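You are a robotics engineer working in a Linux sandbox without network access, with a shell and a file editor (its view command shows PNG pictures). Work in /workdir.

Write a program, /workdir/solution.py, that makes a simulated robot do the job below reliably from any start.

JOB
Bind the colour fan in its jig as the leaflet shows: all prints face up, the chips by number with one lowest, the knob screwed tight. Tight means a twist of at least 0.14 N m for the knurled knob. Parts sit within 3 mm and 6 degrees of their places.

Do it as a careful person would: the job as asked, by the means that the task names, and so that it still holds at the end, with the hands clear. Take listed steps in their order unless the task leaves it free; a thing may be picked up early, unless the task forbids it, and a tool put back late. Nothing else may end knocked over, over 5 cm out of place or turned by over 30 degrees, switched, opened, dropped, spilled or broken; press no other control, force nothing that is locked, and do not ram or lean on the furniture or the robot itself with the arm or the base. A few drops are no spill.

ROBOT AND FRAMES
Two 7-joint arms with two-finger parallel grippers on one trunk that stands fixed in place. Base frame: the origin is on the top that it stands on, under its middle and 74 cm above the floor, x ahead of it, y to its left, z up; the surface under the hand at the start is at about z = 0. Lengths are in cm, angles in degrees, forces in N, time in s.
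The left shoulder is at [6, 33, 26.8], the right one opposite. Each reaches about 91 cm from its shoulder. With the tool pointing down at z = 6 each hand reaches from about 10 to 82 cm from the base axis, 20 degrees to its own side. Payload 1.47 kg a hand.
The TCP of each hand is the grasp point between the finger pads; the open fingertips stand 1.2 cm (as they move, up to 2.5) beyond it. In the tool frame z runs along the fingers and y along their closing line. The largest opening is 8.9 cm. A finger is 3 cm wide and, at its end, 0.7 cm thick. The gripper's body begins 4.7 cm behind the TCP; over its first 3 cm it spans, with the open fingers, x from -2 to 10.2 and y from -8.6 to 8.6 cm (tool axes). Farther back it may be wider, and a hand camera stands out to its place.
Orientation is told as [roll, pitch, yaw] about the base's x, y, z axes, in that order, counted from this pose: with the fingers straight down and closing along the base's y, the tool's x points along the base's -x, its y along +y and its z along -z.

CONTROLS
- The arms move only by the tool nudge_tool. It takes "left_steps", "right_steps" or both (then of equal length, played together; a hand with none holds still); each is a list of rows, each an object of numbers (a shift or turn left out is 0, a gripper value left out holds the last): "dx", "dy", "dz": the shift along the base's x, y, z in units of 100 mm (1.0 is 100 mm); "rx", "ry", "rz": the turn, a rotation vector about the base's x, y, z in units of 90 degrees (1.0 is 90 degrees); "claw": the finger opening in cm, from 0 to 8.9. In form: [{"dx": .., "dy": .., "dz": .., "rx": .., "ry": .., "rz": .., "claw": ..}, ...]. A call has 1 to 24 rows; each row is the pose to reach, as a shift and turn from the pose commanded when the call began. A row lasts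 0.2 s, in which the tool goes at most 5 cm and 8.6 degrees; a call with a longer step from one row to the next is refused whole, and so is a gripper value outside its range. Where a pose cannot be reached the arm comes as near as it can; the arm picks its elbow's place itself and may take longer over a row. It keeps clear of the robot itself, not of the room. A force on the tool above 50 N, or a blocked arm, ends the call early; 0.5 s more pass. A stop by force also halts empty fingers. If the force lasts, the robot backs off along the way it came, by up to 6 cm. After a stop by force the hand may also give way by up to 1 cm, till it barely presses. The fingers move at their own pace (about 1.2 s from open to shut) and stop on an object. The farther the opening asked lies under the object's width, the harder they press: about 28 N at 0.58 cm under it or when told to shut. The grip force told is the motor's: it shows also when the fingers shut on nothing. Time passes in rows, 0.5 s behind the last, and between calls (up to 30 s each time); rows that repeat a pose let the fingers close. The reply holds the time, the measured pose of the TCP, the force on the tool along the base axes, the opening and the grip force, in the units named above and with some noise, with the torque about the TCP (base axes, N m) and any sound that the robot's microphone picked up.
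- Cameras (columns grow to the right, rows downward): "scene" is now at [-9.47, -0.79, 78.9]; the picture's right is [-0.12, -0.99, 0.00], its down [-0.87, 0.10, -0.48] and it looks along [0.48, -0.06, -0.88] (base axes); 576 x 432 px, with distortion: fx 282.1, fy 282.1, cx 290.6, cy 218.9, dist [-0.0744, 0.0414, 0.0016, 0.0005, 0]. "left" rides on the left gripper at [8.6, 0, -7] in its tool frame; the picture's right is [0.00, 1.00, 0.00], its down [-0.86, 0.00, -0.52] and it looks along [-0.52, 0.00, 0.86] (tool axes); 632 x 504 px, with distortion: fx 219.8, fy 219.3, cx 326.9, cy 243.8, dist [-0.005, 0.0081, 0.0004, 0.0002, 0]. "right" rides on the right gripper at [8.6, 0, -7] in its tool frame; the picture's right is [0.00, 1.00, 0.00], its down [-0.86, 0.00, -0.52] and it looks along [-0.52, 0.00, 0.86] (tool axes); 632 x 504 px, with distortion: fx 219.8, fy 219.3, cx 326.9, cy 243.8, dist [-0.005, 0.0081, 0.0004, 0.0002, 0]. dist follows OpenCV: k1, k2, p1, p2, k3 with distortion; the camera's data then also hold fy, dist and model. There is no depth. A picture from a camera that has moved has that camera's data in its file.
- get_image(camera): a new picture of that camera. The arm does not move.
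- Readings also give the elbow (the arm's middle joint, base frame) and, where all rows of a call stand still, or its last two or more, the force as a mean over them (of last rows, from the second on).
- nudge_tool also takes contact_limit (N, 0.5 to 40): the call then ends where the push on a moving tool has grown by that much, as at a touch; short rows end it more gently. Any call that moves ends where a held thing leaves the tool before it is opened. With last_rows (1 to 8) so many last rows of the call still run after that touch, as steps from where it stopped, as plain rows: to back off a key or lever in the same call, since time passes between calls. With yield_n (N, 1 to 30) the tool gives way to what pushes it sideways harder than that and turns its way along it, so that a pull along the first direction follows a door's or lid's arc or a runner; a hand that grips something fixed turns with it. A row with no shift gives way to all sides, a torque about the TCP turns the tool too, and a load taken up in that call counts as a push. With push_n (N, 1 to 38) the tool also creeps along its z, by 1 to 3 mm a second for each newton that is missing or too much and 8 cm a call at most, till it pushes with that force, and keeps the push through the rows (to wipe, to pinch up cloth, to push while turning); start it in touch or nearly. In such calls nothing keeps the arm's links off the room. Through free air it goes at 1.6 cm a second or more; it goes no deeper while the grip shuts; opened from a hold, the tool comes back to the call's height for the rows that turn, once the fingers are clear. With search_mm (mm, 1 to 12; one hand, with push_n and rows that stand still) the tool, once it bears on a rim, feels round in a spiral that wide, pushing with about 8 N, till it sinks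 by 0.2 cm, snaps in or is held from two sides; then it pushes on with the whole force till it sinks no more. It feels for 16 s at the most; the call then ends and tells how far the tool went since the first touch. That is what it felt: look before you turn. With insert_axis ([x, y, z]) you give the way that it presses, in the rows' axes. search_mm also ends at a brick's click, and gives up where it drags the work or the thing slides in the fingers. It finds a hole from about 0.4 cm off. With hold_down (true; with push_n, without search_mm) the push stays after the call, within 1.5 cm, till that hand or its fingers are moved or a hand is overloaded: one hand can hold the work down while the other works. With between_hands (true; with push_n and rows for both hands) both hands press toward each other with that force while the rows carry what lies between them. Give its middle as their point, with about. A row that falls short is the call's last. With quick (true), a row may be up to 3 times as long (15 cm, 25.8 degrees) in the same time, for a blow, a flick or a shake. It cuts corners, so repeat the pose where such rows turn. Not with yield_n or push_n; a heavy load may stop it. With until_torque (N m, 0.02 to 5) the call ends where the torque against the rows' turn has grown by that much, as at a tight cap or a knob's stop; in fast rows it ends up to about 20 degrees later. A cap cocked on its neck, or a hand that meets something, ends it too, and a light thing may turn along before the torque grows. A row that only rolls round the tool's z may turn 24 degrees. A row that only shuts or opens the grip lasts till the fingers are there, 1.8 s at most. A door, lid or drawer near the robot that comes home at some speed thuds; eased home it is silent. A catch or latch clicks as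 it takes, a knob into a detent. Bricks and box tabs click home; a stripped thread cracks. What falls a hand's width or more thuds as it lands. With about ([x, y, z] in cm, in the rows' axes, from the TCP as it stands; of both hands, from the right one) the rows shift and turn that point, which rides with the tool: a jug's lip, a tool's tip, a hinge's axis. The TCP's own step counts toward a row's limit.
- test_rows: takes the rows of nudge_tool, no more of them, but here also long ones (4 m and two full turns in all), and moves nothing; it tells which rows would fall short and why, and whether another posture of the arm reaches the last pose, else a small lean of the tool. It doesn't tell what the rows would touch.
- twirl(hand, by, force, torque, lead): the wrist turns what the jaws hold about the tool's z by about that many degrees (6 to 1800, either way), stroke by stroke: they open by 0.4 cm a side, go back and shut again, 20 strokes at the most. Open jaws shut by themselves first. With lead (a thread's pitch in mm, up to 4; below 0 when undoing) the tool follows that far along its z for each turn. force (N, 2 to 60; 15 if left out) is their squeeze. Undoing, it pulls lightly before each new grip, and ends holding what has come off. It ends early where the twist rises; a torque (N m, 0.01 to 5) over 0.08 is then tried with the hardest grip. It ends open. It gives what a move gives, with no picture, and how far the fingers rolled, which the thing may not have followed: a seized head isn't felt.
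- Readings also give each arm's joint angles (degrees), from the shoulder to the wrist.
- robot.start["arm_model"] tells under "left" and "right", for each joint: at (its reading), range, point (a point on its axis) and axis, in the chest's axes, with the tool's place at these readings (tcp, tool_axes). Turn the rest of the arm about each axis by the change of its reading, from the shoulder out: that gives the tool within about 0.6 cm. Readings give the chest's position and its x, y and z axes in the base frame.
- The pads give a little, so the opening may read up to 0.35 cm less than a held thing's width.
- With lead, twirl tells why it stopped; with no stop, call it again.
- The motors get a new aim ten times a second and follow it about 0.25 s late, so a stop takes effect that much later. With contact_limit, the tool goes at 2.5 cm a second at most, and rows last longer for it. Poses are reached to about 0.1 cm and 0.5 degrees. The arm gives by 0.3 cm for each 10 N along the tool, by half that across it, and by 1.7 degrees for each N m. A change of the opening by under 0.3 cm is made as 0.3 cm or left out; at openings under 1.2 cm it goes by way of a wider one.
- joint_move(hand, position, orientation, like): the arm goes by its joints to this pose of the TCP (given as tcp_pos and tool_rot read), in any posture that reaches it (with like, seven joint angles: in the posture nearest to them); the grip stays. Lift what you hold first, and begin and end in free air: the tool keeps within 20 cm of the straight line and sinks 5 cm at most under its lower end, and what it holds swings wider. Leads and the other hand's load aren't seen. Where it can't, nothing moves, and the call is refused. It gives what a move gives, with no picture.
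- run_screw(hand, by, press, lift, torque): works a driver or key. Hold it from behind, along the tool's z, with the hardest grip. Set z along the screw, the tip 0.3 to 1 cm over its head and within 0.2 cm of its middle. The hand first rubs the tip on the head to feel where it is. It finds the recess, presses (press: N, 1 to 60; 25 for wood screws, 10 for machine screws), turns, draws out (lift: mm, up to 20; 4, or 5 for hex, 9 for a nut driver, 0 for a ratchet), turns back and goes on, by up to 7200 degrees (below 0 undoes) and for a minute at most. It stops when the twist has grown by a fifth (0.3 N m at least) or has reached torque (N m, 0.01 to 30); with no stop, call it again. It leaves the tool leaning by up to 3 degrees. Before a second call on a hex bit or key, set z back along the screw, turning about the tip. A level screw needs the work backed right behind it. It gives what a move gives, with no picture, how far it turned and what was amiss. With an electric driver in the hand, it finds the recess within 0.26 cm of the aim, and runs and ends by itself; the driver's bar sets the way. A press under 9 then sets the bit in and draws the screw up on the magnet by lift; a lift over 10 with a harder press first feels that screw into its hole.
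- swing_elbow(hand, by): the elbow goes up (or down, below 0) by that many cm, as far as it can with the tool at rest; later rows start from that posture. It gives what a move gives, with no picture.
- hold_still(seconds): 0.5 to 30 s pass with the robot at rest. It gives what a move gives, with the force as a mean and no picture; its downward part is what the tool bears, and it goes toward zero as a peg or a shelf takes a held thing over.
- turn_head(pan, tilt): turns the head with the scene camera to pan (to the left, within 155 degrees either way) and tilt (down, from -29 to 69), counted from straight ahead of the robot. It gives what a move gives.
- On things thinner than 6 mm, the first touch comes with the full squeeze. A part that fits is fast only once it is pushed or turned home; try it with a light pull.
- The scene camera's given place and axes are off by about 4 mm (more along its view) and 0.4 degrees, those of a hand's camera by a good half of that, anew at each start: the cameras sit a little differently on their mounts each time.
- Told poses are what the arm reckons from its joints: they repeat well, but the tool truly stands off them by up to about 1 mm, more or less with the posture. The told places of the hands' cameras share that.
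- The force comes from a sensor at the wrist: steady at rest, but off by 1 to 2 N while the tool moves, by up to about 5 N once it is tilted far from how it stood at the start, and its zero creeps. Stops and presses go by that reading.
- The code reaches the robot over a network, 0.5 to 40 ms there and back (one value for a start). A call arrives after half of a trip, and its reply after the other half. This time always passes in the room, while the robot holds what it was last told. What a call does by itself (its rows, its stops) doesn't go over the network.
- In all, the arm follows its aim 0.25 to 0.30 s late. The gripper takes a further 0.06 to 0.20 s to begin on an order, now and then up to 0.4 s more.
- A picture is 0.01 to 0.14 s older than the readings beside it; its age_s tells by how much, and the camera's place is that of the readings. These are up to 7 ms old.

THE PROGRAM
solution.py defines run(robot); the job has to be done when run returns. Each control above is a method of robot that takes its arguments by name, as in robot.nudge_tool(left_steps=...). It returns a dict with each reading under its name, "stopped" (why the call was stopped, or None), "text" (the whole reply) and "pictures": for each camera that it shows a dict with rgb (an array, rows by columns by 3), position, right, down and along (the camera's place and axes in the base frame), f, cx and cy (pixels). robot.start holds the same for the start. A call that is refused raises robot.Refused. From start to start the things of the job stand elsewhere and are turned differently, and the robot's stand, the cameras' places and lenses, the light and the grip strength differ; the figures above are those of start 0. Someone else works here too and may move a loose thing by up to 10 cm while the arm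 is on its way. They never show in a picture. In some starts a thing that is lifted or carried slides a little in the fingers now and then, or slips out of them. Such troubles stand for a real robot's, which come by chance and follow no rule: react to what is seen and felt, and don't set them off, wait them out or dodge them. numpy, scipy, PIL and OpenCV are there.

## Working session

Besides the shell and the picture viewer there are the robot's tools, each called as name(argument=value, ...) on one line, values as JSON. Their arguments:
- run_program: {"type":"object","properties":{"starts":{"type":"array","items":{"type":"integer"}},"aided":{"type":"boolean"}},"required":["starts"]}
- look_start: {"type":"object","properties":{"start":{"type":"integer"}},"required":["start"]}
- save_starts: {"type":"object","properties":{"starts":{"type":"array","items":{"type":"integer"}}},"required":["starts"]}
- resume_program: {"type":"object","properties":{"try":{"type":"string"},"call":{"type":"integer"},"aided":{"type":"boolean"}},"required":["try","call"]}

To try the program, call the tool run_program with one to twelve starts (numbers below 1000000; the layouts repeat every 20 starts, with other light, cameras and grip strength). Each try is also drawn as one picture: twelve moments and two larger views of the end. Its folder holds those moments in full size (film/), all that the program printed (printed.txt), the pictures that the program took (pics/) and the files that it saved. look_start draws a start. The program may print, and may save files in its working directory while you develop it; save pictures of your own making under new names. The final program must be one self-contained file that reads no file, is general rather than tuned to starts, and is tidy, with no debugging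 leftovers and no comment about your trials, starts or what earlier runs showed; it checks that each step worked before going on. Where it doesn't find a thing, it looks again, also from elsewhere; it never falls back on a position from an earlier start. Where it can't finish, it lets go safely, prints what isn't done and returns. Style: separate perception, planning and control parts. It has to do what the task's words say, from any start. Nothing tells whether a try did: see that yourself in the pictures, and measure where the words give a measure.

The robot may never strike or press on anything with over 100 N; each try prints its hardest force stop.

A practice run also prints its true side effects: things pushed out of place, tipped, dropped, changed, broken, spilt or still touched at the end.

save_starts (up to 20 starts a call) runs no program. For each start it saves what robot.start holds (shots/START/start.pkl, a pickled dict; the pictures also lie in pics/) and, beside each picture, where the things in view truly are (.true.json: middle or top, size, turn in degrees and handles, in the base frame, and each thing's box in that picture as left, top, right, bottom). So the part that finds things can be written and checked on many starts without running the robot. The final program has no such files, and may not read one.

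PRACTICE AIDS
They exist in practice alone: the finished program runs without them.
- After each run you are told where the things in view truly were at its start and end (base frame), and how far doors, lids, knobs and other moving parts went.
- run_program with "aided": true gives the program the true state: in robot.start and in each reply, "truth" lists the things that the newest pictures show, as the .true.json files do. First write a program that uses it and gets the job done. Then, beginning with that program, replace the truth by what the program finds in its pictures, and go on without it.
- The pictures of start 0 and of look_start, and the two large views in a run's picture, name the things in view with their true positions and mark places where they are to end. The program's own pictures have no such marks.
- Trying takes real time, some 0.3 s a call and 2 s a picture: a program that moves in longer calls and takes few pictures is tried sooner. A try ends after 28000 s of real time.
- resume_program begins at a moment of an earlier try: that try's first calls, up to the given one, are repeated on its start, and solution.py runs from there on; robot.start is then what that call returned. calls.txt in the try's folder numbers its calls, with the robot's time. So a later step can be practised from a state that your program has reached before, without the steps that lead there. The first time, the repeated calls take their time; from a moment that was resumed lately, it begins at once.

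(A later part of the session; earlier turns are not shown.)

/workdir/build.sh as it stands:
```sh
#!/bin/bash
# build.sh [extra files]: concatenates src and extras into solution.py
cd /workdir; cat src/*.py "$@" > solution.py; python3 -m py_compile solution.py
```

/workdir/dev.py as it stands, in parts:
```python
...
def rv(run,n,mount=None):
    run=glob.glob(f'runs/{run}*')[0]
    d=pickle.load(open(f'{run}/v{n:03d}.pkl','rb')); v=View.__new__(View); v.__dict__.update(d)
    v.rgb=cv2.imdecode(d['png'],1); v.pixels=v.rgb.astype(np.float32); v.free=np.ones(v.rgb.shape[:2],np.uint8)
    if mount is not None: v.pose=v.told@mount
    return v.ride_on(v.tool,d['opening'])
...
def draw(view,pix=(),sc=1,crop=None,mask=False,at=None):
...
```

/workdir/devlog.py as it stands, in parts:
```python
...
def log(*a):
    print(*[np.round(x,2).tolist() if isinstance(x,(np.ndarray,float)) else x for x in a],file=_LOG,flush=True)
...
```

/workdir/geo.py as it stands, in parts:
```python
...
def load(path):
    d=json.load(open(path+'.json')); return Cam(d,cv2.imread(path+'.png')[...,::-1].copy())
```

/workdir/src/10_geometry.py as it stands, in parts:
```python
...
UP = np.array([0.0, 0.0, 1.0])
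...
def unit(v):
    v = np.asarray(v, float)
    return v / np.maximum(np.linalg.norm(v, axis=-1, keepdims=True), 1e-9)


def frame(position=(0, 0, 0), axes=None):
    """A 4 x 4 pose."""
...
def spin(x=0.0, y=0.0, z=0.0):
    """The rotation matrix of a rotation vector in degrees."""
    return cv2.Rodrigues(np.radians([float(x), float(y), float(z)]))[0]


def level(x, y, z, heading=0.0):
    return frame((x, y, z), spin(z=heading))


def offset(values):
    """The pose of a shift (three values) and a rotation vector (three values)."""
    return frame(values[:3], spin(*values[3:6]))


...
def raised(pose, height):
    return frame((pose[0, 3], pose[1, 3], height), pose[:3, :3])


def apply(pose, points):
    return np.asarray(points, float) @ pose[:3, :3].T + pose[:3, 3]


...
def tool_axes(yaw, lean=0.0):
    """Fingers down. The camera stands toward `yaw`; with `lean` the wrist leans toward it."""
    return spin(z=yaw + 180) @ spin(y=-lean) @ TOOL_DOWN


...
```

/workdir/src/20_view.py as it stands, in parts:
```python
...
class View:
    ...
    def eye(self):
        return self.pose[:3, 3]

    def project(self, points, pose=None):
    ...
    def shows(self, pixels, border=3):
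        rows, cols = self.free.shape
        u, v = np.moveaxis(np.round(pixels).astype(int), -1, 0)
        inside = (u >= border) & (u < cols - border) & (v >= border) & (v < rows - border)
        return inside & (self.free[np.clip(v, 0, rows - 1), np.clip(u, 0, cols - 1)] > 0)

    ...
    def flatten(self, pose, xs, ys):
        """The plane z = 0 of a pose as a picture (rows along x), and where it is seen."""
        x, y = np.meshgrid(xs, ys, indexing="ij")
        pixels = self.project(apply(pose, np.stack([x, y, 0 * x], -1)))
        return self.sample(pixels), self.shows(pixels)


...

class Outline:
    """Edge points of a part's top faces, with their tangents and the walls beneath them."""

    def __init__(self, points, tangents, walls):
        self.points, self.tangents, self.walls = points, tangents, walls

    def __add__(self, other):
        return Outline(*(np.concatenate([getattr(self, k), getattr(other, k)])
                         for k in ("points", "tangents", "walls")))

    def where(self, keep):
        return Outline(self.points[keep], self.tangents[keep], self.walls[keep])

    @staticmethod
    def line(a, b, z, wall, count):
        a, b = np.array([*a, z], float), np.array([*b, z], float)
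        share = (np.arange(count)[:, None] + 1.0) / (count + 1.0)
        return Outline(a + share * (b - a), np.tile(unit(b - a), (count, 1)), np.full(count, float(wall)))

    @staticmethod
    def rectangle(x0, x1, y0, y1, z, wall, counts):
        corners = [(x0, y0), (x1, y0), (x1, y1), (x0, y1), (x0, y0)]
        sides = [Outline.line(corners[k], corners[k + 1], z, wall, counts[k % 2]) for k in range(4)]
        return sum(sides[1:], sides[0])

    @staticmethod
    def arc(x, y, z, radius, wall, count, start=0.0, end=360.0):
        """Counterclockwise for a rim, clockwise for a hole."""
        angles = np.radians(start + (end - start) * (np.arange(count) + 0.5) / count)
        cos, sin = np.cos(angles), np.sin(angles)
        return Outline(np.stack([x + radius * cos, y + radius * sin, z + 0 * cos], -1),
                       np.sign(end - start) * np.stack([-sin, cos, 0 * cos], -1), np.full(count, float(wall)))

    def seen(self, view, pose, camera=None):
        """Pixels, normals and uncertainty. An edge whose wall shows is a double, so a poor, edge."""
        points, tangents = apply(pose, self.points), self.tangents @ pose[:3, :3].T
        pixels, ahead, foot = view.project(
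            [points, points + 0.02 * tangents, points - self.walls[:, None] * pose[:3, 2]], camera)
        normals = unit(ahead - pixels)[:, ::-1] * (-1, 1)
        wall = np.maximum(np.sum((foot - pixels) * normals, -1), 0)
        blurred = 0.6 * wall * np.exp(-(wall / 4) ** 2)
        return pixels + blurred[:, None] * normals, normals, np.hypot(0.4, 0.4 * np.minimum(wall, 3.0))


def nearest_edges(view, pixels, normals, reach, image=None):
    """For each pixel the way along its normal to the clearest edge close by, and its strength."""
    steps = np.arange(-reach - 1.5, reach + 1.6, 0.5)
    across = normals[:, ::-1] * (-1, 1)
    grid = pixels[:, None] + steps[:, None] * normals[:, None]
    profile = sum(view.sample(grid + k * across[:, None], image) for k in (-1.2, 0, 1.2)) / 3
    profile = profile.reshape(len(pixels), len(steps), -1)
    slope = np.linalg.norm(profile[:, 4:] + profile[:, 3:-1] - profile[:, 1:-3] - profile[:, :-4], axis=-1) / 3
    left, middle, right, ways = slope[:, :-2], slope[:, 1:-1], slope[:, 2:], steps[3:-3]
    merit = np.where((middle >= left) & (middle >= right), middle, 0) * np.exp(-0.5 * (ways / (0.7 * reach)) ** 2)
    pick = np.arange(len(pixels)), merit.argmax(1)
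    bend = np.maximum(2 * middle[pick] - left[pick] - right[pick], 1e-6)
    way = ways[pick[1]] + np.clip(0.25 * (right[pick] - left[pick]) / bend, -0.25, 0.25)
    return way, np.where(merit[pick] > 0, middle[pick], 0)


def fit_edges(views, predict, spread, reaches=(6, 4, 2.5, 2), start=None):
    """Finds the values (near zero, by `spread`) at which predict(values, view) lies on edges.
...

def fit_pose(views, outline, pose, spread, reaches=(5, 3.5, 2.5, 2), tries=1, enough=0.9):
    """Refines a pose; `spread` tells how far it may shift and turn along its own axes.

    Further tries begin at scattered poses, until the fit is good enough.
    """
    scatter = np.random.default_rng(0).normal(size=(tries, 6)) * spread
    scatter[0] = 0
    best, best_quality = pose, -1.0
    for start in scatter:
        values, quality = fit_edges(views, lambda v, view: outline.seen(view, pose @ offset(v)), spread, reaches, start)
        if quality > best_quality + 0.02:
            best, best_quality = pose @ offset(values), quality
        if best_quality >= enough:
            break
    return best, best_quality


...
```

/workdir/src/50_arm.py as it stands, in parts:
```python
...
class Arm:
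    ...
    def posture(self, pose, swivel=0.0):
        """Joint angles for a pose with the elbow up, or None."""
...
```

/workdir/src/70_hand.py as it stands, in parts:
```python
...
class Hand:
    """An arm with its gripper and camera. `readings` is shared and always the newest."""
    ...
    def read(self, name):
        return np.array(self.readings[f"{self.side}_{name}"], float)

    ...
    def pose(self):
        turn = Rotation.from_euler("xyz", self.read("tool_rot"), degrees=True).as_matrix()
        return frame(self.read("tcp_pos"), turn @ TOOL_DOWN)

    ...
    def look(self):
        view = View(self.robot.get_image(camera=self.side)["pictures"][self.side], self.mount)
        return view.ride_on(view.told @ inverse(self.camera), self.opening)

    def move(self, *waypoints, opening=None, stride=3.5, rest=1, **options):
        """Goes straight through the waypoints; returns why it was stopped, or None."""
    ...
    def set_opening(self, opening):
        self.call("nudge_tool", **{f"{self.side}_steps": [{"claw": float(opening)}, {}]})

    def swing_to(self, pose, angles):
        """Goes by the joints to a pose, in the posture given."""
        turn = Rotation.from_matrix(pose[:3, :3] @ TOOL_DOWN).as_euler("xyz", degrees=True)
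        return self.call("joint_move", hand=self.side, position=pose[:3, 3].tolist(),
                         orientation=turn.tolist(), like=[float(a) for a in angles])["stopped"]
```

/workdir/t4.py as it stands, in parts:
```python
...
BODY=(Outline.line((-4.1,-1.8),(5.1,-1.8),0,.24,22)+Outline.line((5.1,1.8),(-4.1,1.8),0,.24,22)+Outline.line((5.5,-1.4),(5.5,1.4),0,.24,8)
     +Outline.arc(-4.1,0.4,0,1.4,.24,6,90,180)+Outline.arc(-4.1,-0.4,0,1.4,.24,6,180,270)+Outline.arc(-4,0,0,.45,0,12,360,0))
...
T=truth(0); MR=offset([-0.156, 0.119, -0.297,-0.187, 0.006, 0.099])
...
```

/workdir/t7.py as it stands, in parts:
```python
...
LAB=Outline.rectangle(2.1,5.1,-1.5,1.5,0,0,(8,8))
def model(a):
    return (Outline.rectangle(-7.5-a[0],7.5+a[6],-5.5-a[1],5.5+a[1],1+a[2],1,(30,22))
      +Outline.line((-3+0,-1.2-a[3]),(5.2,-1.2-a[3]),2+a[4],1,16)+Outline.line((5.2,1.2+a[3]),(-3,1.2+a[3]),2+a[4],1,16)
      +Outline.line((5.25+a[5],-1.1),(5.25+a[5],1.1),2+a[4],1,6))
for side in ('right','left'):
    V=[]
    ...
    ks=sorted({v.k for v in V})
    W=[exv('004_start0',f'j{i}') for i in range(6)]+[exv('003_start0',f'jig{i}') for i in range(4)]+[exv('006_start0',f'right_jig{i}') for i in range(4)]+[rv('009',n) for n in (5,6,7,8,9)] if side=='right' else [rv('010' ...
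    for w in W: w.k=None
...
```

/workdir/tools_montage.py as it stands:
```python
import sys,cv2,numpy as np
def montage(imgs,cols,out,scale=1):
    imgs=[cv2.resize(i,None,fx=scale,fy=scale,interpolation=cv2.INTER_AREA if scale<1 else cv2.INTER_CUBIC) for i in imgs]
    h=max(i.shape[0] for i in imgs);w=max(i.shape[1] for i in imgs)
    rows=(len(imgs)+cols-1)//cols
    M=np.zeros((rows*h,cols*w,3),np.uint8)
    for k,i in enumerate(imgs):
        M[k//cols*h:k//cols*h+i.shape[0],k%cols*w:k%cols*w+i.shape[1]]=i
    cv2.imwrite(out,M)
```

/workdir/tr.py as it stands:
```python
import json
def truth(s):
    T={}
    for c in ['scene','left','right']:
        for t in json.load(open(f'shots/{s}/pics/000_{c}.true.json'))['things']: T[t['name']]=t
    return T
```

```bash
cd /workdir && cat > expF.py <<'E'
def run(robot):
    rd=dict(robot.start); L,R=Hand(robot,'left',rd),Hand(robot,'right',rd); h=R
    p=frame((32,26,18),tool_axes(0)); L.swing_to(p,L.arm.posture(p))
    h.set_opening(0.0)
    J=level(30.94,-6.04,0,-0.25)
    def touch(name,xy,z,yaw=0):
        p=frame((*xy[:2],12),tool_axes(yaw)); h.swing_to(p,h.arm.posture(p)); out=[]
        for k in range(2):
            h.move(raised(p,z+2.48+0.7)); h.move(raised(p,z+2.48-0.5),stride=0.06,contact_limit=2); out.append(round(h.pose[2,3]-2.48,3))
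        log('TOUCH',name,out); h.move(raised(p,12))
    touch('table',apply(J,(-10,0,0)),0)
    touch('plate',apply(J,(-2,-3.7,0)),1.0)
    touch('plate2',apply(J,(-2,3.7,0)),1.0)
    touch('bed',apply(J,(0,0,0)),2.0)
    touch('pocket',apply(J,(-4.25,0,0)),2.0)
    touch('guide',apply(J,(4.2,-2.4,0)),6.1)
    touch('rack',(46,-33),1.2)
    touch('chip',(42.9,-25.2),2.24)
    touch('knob',(46.7,-40.4),2.7)
    touch('table2',(44,-48),0)
    # underside of the back cover
    C=level(40.2,28.4,2.0,3); G=frame((0.5,0,2.3),tool_axes(0)); L.set_opening(5); L.swing_to(raised(C@G,10),L.arm.posture(raised(C@G,10)))
    L.move(C@G); L.set_opening(3.2); L.move(raised(C@G,20))
    h.set_opening(8.9); p=frame((32,-26,22),tool_axes(0)); h.swing_to(p,h.arm.posture(p))
    p=frame((30,12,24),tool_axes(0)); L.move(p); L.move(frame((30,8,24),spin(x=-75)@tool_axes(0)))
    p=frame((30,-14,18),spin(x=70)@tool_axes(0)); h.move(p); h.look('under')
    L.move(frame((30,12,24),tool_axes(0))); L.move(raised(C@G,10)); L.move(C@G); L.set_opening(5); L.move(raised(C@G,12))
E
./build.sh devlog.py expF.py
```

```text
(no output)
```

run_program(starts=[0])

```text
start 0: the program ran to its end; ended at 159 s after 78 calls; force stops 0; side effects: none; picture: runs/014_start0/film.png
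truly, at the start (base frame, cm): binding post middle [40.9, -38.5, 3.9], turned -88.0 degrees; back cover middle [40.2, 28.4, 2.2], turned -87.0 degrees; red chip middle [28.7, -25.8, 2.1], turned -88.0 degrees; orange chip middle [26.7, 14.5, 2.1], turned -87.0 degrees; yellow chip middle [42.9, -25.2, 2.1], turned -88.0 degrees; green chip middle [41.3, 8.7, 2.1], turned -87.0 degrees; teal chip middle [26.0, 27.7, 2.1], turned -87.0 degrees; blue chip middle [29.2, -39.0, 2.1], turned -88.0 degrees; purple chip middle [40.5, 21.8, 2.1], turned -87.0 degrees; pink chip middle [28.4, -19.2, 2.1], turned -88.0 degrees; brown chip middle [27.1, 7.9, 2.1], turned -87.0 degrees; grey chip middle [42.6, -18.6, 2.1], turned -88.0 degrees; silver chip middle [26.4, 21.1, 2.1], turned -87.0 degrees; white chip middle [40.9, 15.3, 2.1], turned -87.0 degrees; title cover middle [29.0, -32.4, 2.2], turned -88.0 degrees; nylon washer middle [40.2, -32.1, 2.1], turned -88.0 degrees
truly, at the end (base frame, cm): binding post middle [40.9, -38.5, 3.9], turned -88.0 degrees; back cover middle [40.2, 28.3, 2.2], turned -87.0 degrees; red chip middle [28.7, -25.8, 2.1], turned -88.0 degrees; orange chip middle [26.7, 14.5, 2.1], turned -87.0 degrees; yellow chip middle [42.9, -25.2, 2.1], turned -88.0 degrees; green chip middle [41.3, 8.7, 2.1], turned -87.0 degrees; teal chip middle [26.0, 27.7, 2.1], turned -87.0 degrees; blue chip middle [29.2, -39.0, 2.1], turned -88.0 degrees; purple chip middle [40.5, 21.8, 2.1], turned -87.0 degrees; pink chip middle [28.4, -19.2, 2.1], turned -88.0 degrees; brown chip middle [27.1, 7.9, 2.1], turned -87.0 degrees; grey chip middle [42.6, -18.6, 2.1], turned -88.0 degrees; silver chip middle [26.4, 21.1, 2.1], turned -87.0 degrees; white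 chip middle [40.9, 15.3, 2.1], turned -87.0 degrees; title cover middle [29.0, -32.4, 2.2], turned -88.0 degrees; nylon washer middle [40.2, -32.1, 2.1], turned -88.0 degrees
```

```bash
cd /workdir && grep "^TOUCH" runs/014_start0/log.txt; python3 - <<'E'
from dev import *
montage([draw(rv('014',1))],1,'v/a.png')
E
```

```text
TOUCH table [np.float64(-0.03), np.float64(-0.03)]
TOUCH plate [np.float64(0.99), np.float64(0.99)]
TOUCH plate2 [np.float64(0.96), np.float64(0.99)]
TOUCH bed [np.float64(1.99), np.float64(1.98)]
TOUCH pocket [np.float64(1.98), np.float64(1.97)]
TOUCH guide [np.float64(5.97), np.float64(5.96)]
TOUCH rack [np.float64(1.16), np.float64(1.18)]
TOUCH chip [np.float64(2.22), np.float64(2.22)]
TOUCH knob [np.float64(2.51), np.float64(2.53)]
TOUCH table2 [np.float64(-0.01), np.float64(0.0)]
```

View /workdir/v/a.png

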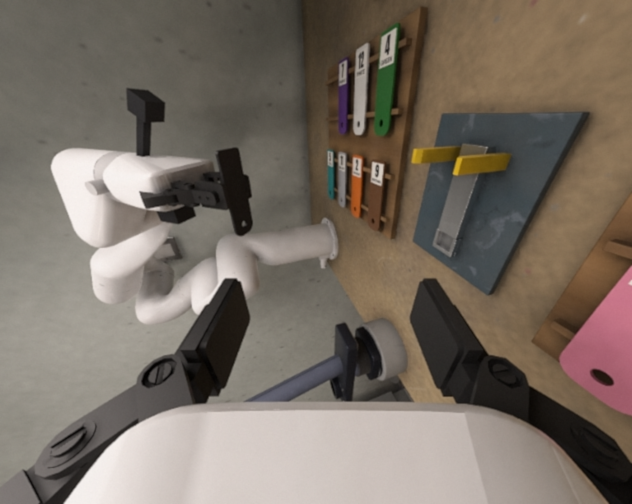

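```bash
cd /workdir
cat > t8.py <<'E'
exec(open('t7.py').read().split("for side in ('right'")[0])
side='right'
V=[]
for k,nm in enumerate(names):
    for j in (1,2):
        v=rv('010',6*(k+1)+j)
        if v.side==side: 
            t=T[nm+' chip']; v.C=level(*t['centre'][:2],2.24,t['yaw']+90); v.k=k; V.append(v)
ks=sorted({v.k for v in V})
W=[exv('004_start0',f'j{i}') for i in range(6)]+[exv('003_start0',f'jig{i}') for i in range(4)]+[exv('006_start0',f'right_jig{i}') for i in range(4)]+[rv('009',n) for n in (5,6,7,8,9)]
for w in W: w.k=None
for v in V+W: v.f0=v.focal.copy(); v.c0=v.centre.copy()
def pred(x,v):
    cam=v.told@offset(x[:6]); v.focal=v.f0*(1+x[16]); v.centre=v.c0+x[17:19]
    if v.k is None:
        return model(x[9:16]).seen(v,J@level(x[6],x[7],0,x[8]),cam)
    i=21+3*ks.index(v.k)
    o=BODY+LAB if v.k<10 else BODY
    o=Outline(o.points*[1+x[19],1+x[20],1],o.tangents,o.walls)
    return o.seen(v,v.C@level(x[i],x[i+1],0,x[i+2]),cam)
for nm,extra in (('none',[0,0,0,0,0]),('f',[.02,0,0,0,0]),('f c',[.02,2,2,0,0]),('chip',[0,0,0,.03,.03])):
    st=np.zeros(21+3*len(ks)); st[:6]=[-0.131, 0.057, -0.15, -0.11, -0.053, 0.021]
    x,q=fit_edges(V+W,pred,[.3]*3+[.3]*3+[.2,.2,1]+[.3,.3,0,.3,0,.3,.3]+extra+[.04,.04,.4]*len(ks),(4,3,2,2,2),st)
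    print(nm,x[:6].round(3).tolist(),x[6:9].round(3),x[9:16].round(3),x[16:21].round(4).tolist(),round(q,3))
    if nm=='none':
        for v in V+W:
            p,n,s=pred(x,v); k=v.shows(p); m,e=nearest_edges(v,p[k],n[k],2); print('%.1f:%.2f/%.2f'%(v.eye[2],np.median(m),np.median(abs(m))),end=' ')
        print()
E
python3 t8.py
```

```text
none [-0.15, 0.126, -0.091, -0.08, 0.004, 0.111] [-0.02  0.    0.05] [-0.1  -0.04  0.   -0.01  0.   -0.09 -0.05] [0.0, 0.0, 0.0, 0.0, 0.0] 0.951
15.2:0.23/0.27 9.6:0.21/0.25 17.1:0.18/0.22 11.4:0.25/0.35 15.2:0.16/0.28 9.7:0.11/0.22 17.1:0.18/0.19 11.3:0.17/0.24 17.1:0.22/0.38 11.4:0.07/0.21 13.2:-0.10/0.32 18.4:-0.19/0.29 15.1:-0.19/0.26 15.1:-0.07/0.37 15.0:-0.04/0.37 12.0:0.00/0.35 29.1:0.12/0.33 19.1:0.11/0.30 16.1:-0.09/0.36 19.0:0.10/0.41 23.1:0.16/0.22 17.1:0.21/0.28 18.1:0.09/0.38 18.1:0.07/0.39 18.1:0.05/0.18 14.7:-0.05/0.25 13.6:-0.11/0.18 13.6:-0.08/0.19 20.1:0.24/0.30 
f [-0.151, 0.115, -0.21, -0.137, 0.001, 0.078] [-0.02  0.01  0.05] [-0.1  -0.04  0.   -0.01  0.   -0.09 -0.05] [0.0098, 0.0, 0.0, 0.0, 0.0] 0.96
f c [-0.151, 0.119, -0.156, 0.07, -0.123, 0.105] [-0.02  0.01  0.04] [-0.09 -0.04  0.   -0.01  0.   -0.09 -0.04] [0.0058, -0.4973, -0.8421, 0.0, 0.0] 0.962
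chip [-0.133, 0.112, -0.231, -0.208, -0.056, 0.067] [-0.01  0.    0.05] [-0.02  0.01  0.    0.    0.   -0.04  0.01] [0.0, 0.0, 0.0, 0.0147, 0.0197] 0.961
```

```bash
cd /workdir && python3 - <<'E'
s=open('src/20_view.py').read()
a=s.index("class Outline:"); b=s.index("def nearest_edges")
s=s[:a]+'''class Outline:
    """Edge points of a part with their tangents.

    `walls` is the depth of the wall beneath an edge. A point with a radius lies on the axis of a
    round piece and stands for the flank that is seen on one side of it.
    """

    def __init__(self, points, tangents, walls=0.0, radii=0.0):
        self.points = points
        self.tangents = np.broadcast_to(tangents, points.shape)
        self.walls, self.radii = (np.broadcast_to(np.asarray(v, float), len(points)) for v in (walls, radii))

    def __add__(self, other):
        return Outline(*(np.concatenate([getattr(self, k), getattr(other, k)])
                         for k in ("points", "tangents", "walls", "radii")))

    @staticmethod
    def line(a, b, z, wall, count):
        a, b = np.array([*a, z], float), np.array([*b, z], float)
        return Outline(a + (np.arange(count)[:, None] + 1) / (count + 1) * (b - a), unit(b - a), wall)

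    @staticmethod
    def rectangle(x0, x1, y0, y1, z, wall, counts):
        corners = [(x0, y0), (x1, y0), (x1, y1), (x0, y1), (x0, y0)]
        sides = [Outline.line(corners[k], corners[k + 1], z, wall, counts[k % 2]) for k in range(4)]
        return sum(sides[1:], sides[0])

    @staticmethod
    def arc(x, y, z, radius, wall, count, start=0.0, end=360.0):
        """Counterclockwise for a rim, clockwise for a hole."""
        angles = np.radians(start + (end - start) * (np.arange(count) + 0.5) / count)
        cos, sin = np.cos(angles), np.sin(angles)
        return Outline(np.stack([x + radius * cos, y + radius * sin, z + 0 * cos], -1),
                       np.sign(end - start) * np.stack([-sin, cos, 0 * cos], -1), wall)

    @staticmethod
    def flanks(z0, z1, radius, count):
        points = np.outer(np.linspace(z0, z1, count), UP)
        return Outline(points, UP, 0, radius) + Outline(points, UP, 0, -radius)

    def seen(self, view, pose, camera=None):
        """Pixels, normals and uncertainty. An edge whose wall shows is a double, so a poor, edge."""
        points, tangents = apply(pose, self.points), self.tangents @ pose[:3, :3].T
        if self.radii.any():
            points = points + self.radii[:, None] * unit(np.cross(tangents, points - view.eye))
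        pixels, ahead, foot = view.project(
            [points, points + 0.02 * tangents, points - self.walls[:, None] * pose[:3, 2]], camera)
        normals = unit(ahead - pixels)[:, ::-1] * (-1, 1)
        wall = np.maximum(np.sum((foot - pixels) * normals, -1), 0)
        blurred = 0.6 * wall * np.exp(-(wall / 4) ** 2)
        return pixels + blurred[:, None] * normals, normals, np.hypot(0.4, 0.4 * np.minimum(wall, 3.0))


'''+s[b:]
s=s.replace('''def fit_pose(views, outline, pose, spread, reaches=(5, 3.5, 2.5, 2), tries=1, enough=0.9):
    """Refines a pose; `spread` tells how far it may shift and turn along its own axes.

    Further tries begin at scattered poses, until the fit is good enough.
    """''','''def fit_pose(views, outline, pose, spread, reaches=(5, 3.5, 2.5, 2), tries=1, enough=0.88, judge=None):
    """Refines a pose; `spread` tells how far it may shift and turn along its own axes.

    Further tries begin at scattered poses, until the fit is good enough. `judge` gives a factor
    on the quality of a fitted pose.
    """''')
s=s.replace('''        if quality > best_quality + 0.02:
''','''        if judge is not None:
            quality *= judge(pose @ offset(values))
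        if quality > best_quality + 0.02:
''')
open('src/20_view.py','w').write(s)
E
cat > t6.py <<'E'
exec(open('t4.py').read().split('B=[]')[0])
MM=pickle.load(open('m0b.pkl','rb'));LAB=Outline.rectangle(2.1,5.1,-1.5,1.5,0,0,(8,8))
B=[]
for k,nm in enumerate(names):
    t=T[nm+' chip']; C=level(*t['centre'][:2],2.24,t['yaw']+90); acc=[]
    for j in (1,2):
        v=rv('010',6*(k+1)+j); v.pose=v.told@MM[v.side]
        Pp,q=fit_pose([v],BODY+LAB if k<11 else BODY,C,[.1,.1,.1,0,0,1],(3,2,2))
        im,_=v.flatten(Pp,np.arange(4.935,3.13,-0.03),np.arange(0.885,-0.9,-0.03)); g=im.mean(-1); g=(g-np.percentile(g,2))/(np.percentile(g,90)-np.percentile(g,2))
        acc.append(g); print(round(q,2),end=' ')
    g=acc[1]
    B.append(g[:60].reshape(12,5,12,5).mean((1,3)))
print()
out=''
for blk in (B[:6],B[6:]):
    for r in range(12): out+=' '.join(''.join('#' if x<0.28 else '+' if x<0.72 else '.' for x in b[r]) for b in blk)+'\n'
print(out); open('digits.txt','w').write(out)
E
python3 t6.py
```

```text
1.0 1.0 0.95 1.0 0.96 1.0 0.99 0.99 0.98 1.0 1.0 1.0 0.96 0.95 1.0 1.0 0.98 0.99 1.0 1.0 0.94 1.0 0.92 0.93 
......++.... ....++++.... ....+++..... .....++++... ...++++++... .....++.....
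....+##+.... ...+####+... ...+####+... ....+###+... ...#####+... ...+####+...
....###+.... ...###+##... ...##+##+... ....+###+... ...##++++... ...##++##...
....+##+.... ...##++##... ...##.+##... ....####+... ...##+...... ...##+.#+...
.....+#+.... ...##++##... .....+##+... ....#+##+... ...#####.... ...##+......
.....+##.... ......+#+... .....+##.... ...+#+##+... ...##+##+... ...##+##+...
.....+##.... .....+##+... .....+##+... ...+#.##+... ...++.+##... ...######...
.....+##.... .....##+.... ......+#+... ...##.##+... ......+##... ...##++##...
.....+##.... ....+#+..... ...##.+##... ...##+##+... ...##.+##... ...##++##...
.....+#+.... ...+##+..... ...##.+#+... ..+######... ...##++##... ...##++##...
.....+#+.... ...#####+... ...#####+... ...+++##+... ...#####+... ...#####+...
.....+#+.... ...######... ...+###+.... ......+#+... ...+####.... ...+####+...
...++++++... .....++..... .....++..... ..++...+++.. ...+++..++.. ..++...++...
...######... ...+####+... ....####+... .+##+.####+. ..+##+.+##.. .+##..####+.
...+++###... ...##+###... ...+##+#+... +###++##+##. .+###++###.. +###++##+##.
......##+... ...##.+##... ...##+.##... ++##+##+.##. .++##+++##.. ++##++#+.##+
.....+##.... ...##++#+... ...##+.##... ..##+##+.##. ...##+.+##.. ..##++#+.##+
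.....##+.... ...+####+... ...##++##... ..##+##+.##. ...##+.+##.. ..##+...+##.
.....##+.... ...#####+... ...+#####... ..##+##+.##. ...##+.+##.. ..##....##+.
....+##..... ...##.+##... ....+++##... ..##+##+.##. ...##+.+##.. ..##...+##..
....##+..... ...##.+##... .......##... ..##+##+.##. ...##+.+##.. ..##..+##...
....##+..... ...##++##... ...+#++##... ..##+##+.##. ...##+.+##.. ..##+.##+...
...+##+..... ...#####+... ...+####+... ..##++#####. ...##+.+##.. ..##.+##+++.
...+##...... ....####.... ....####.... ..##+.+###+. ...##+.+##.. ..##.+#####+
```

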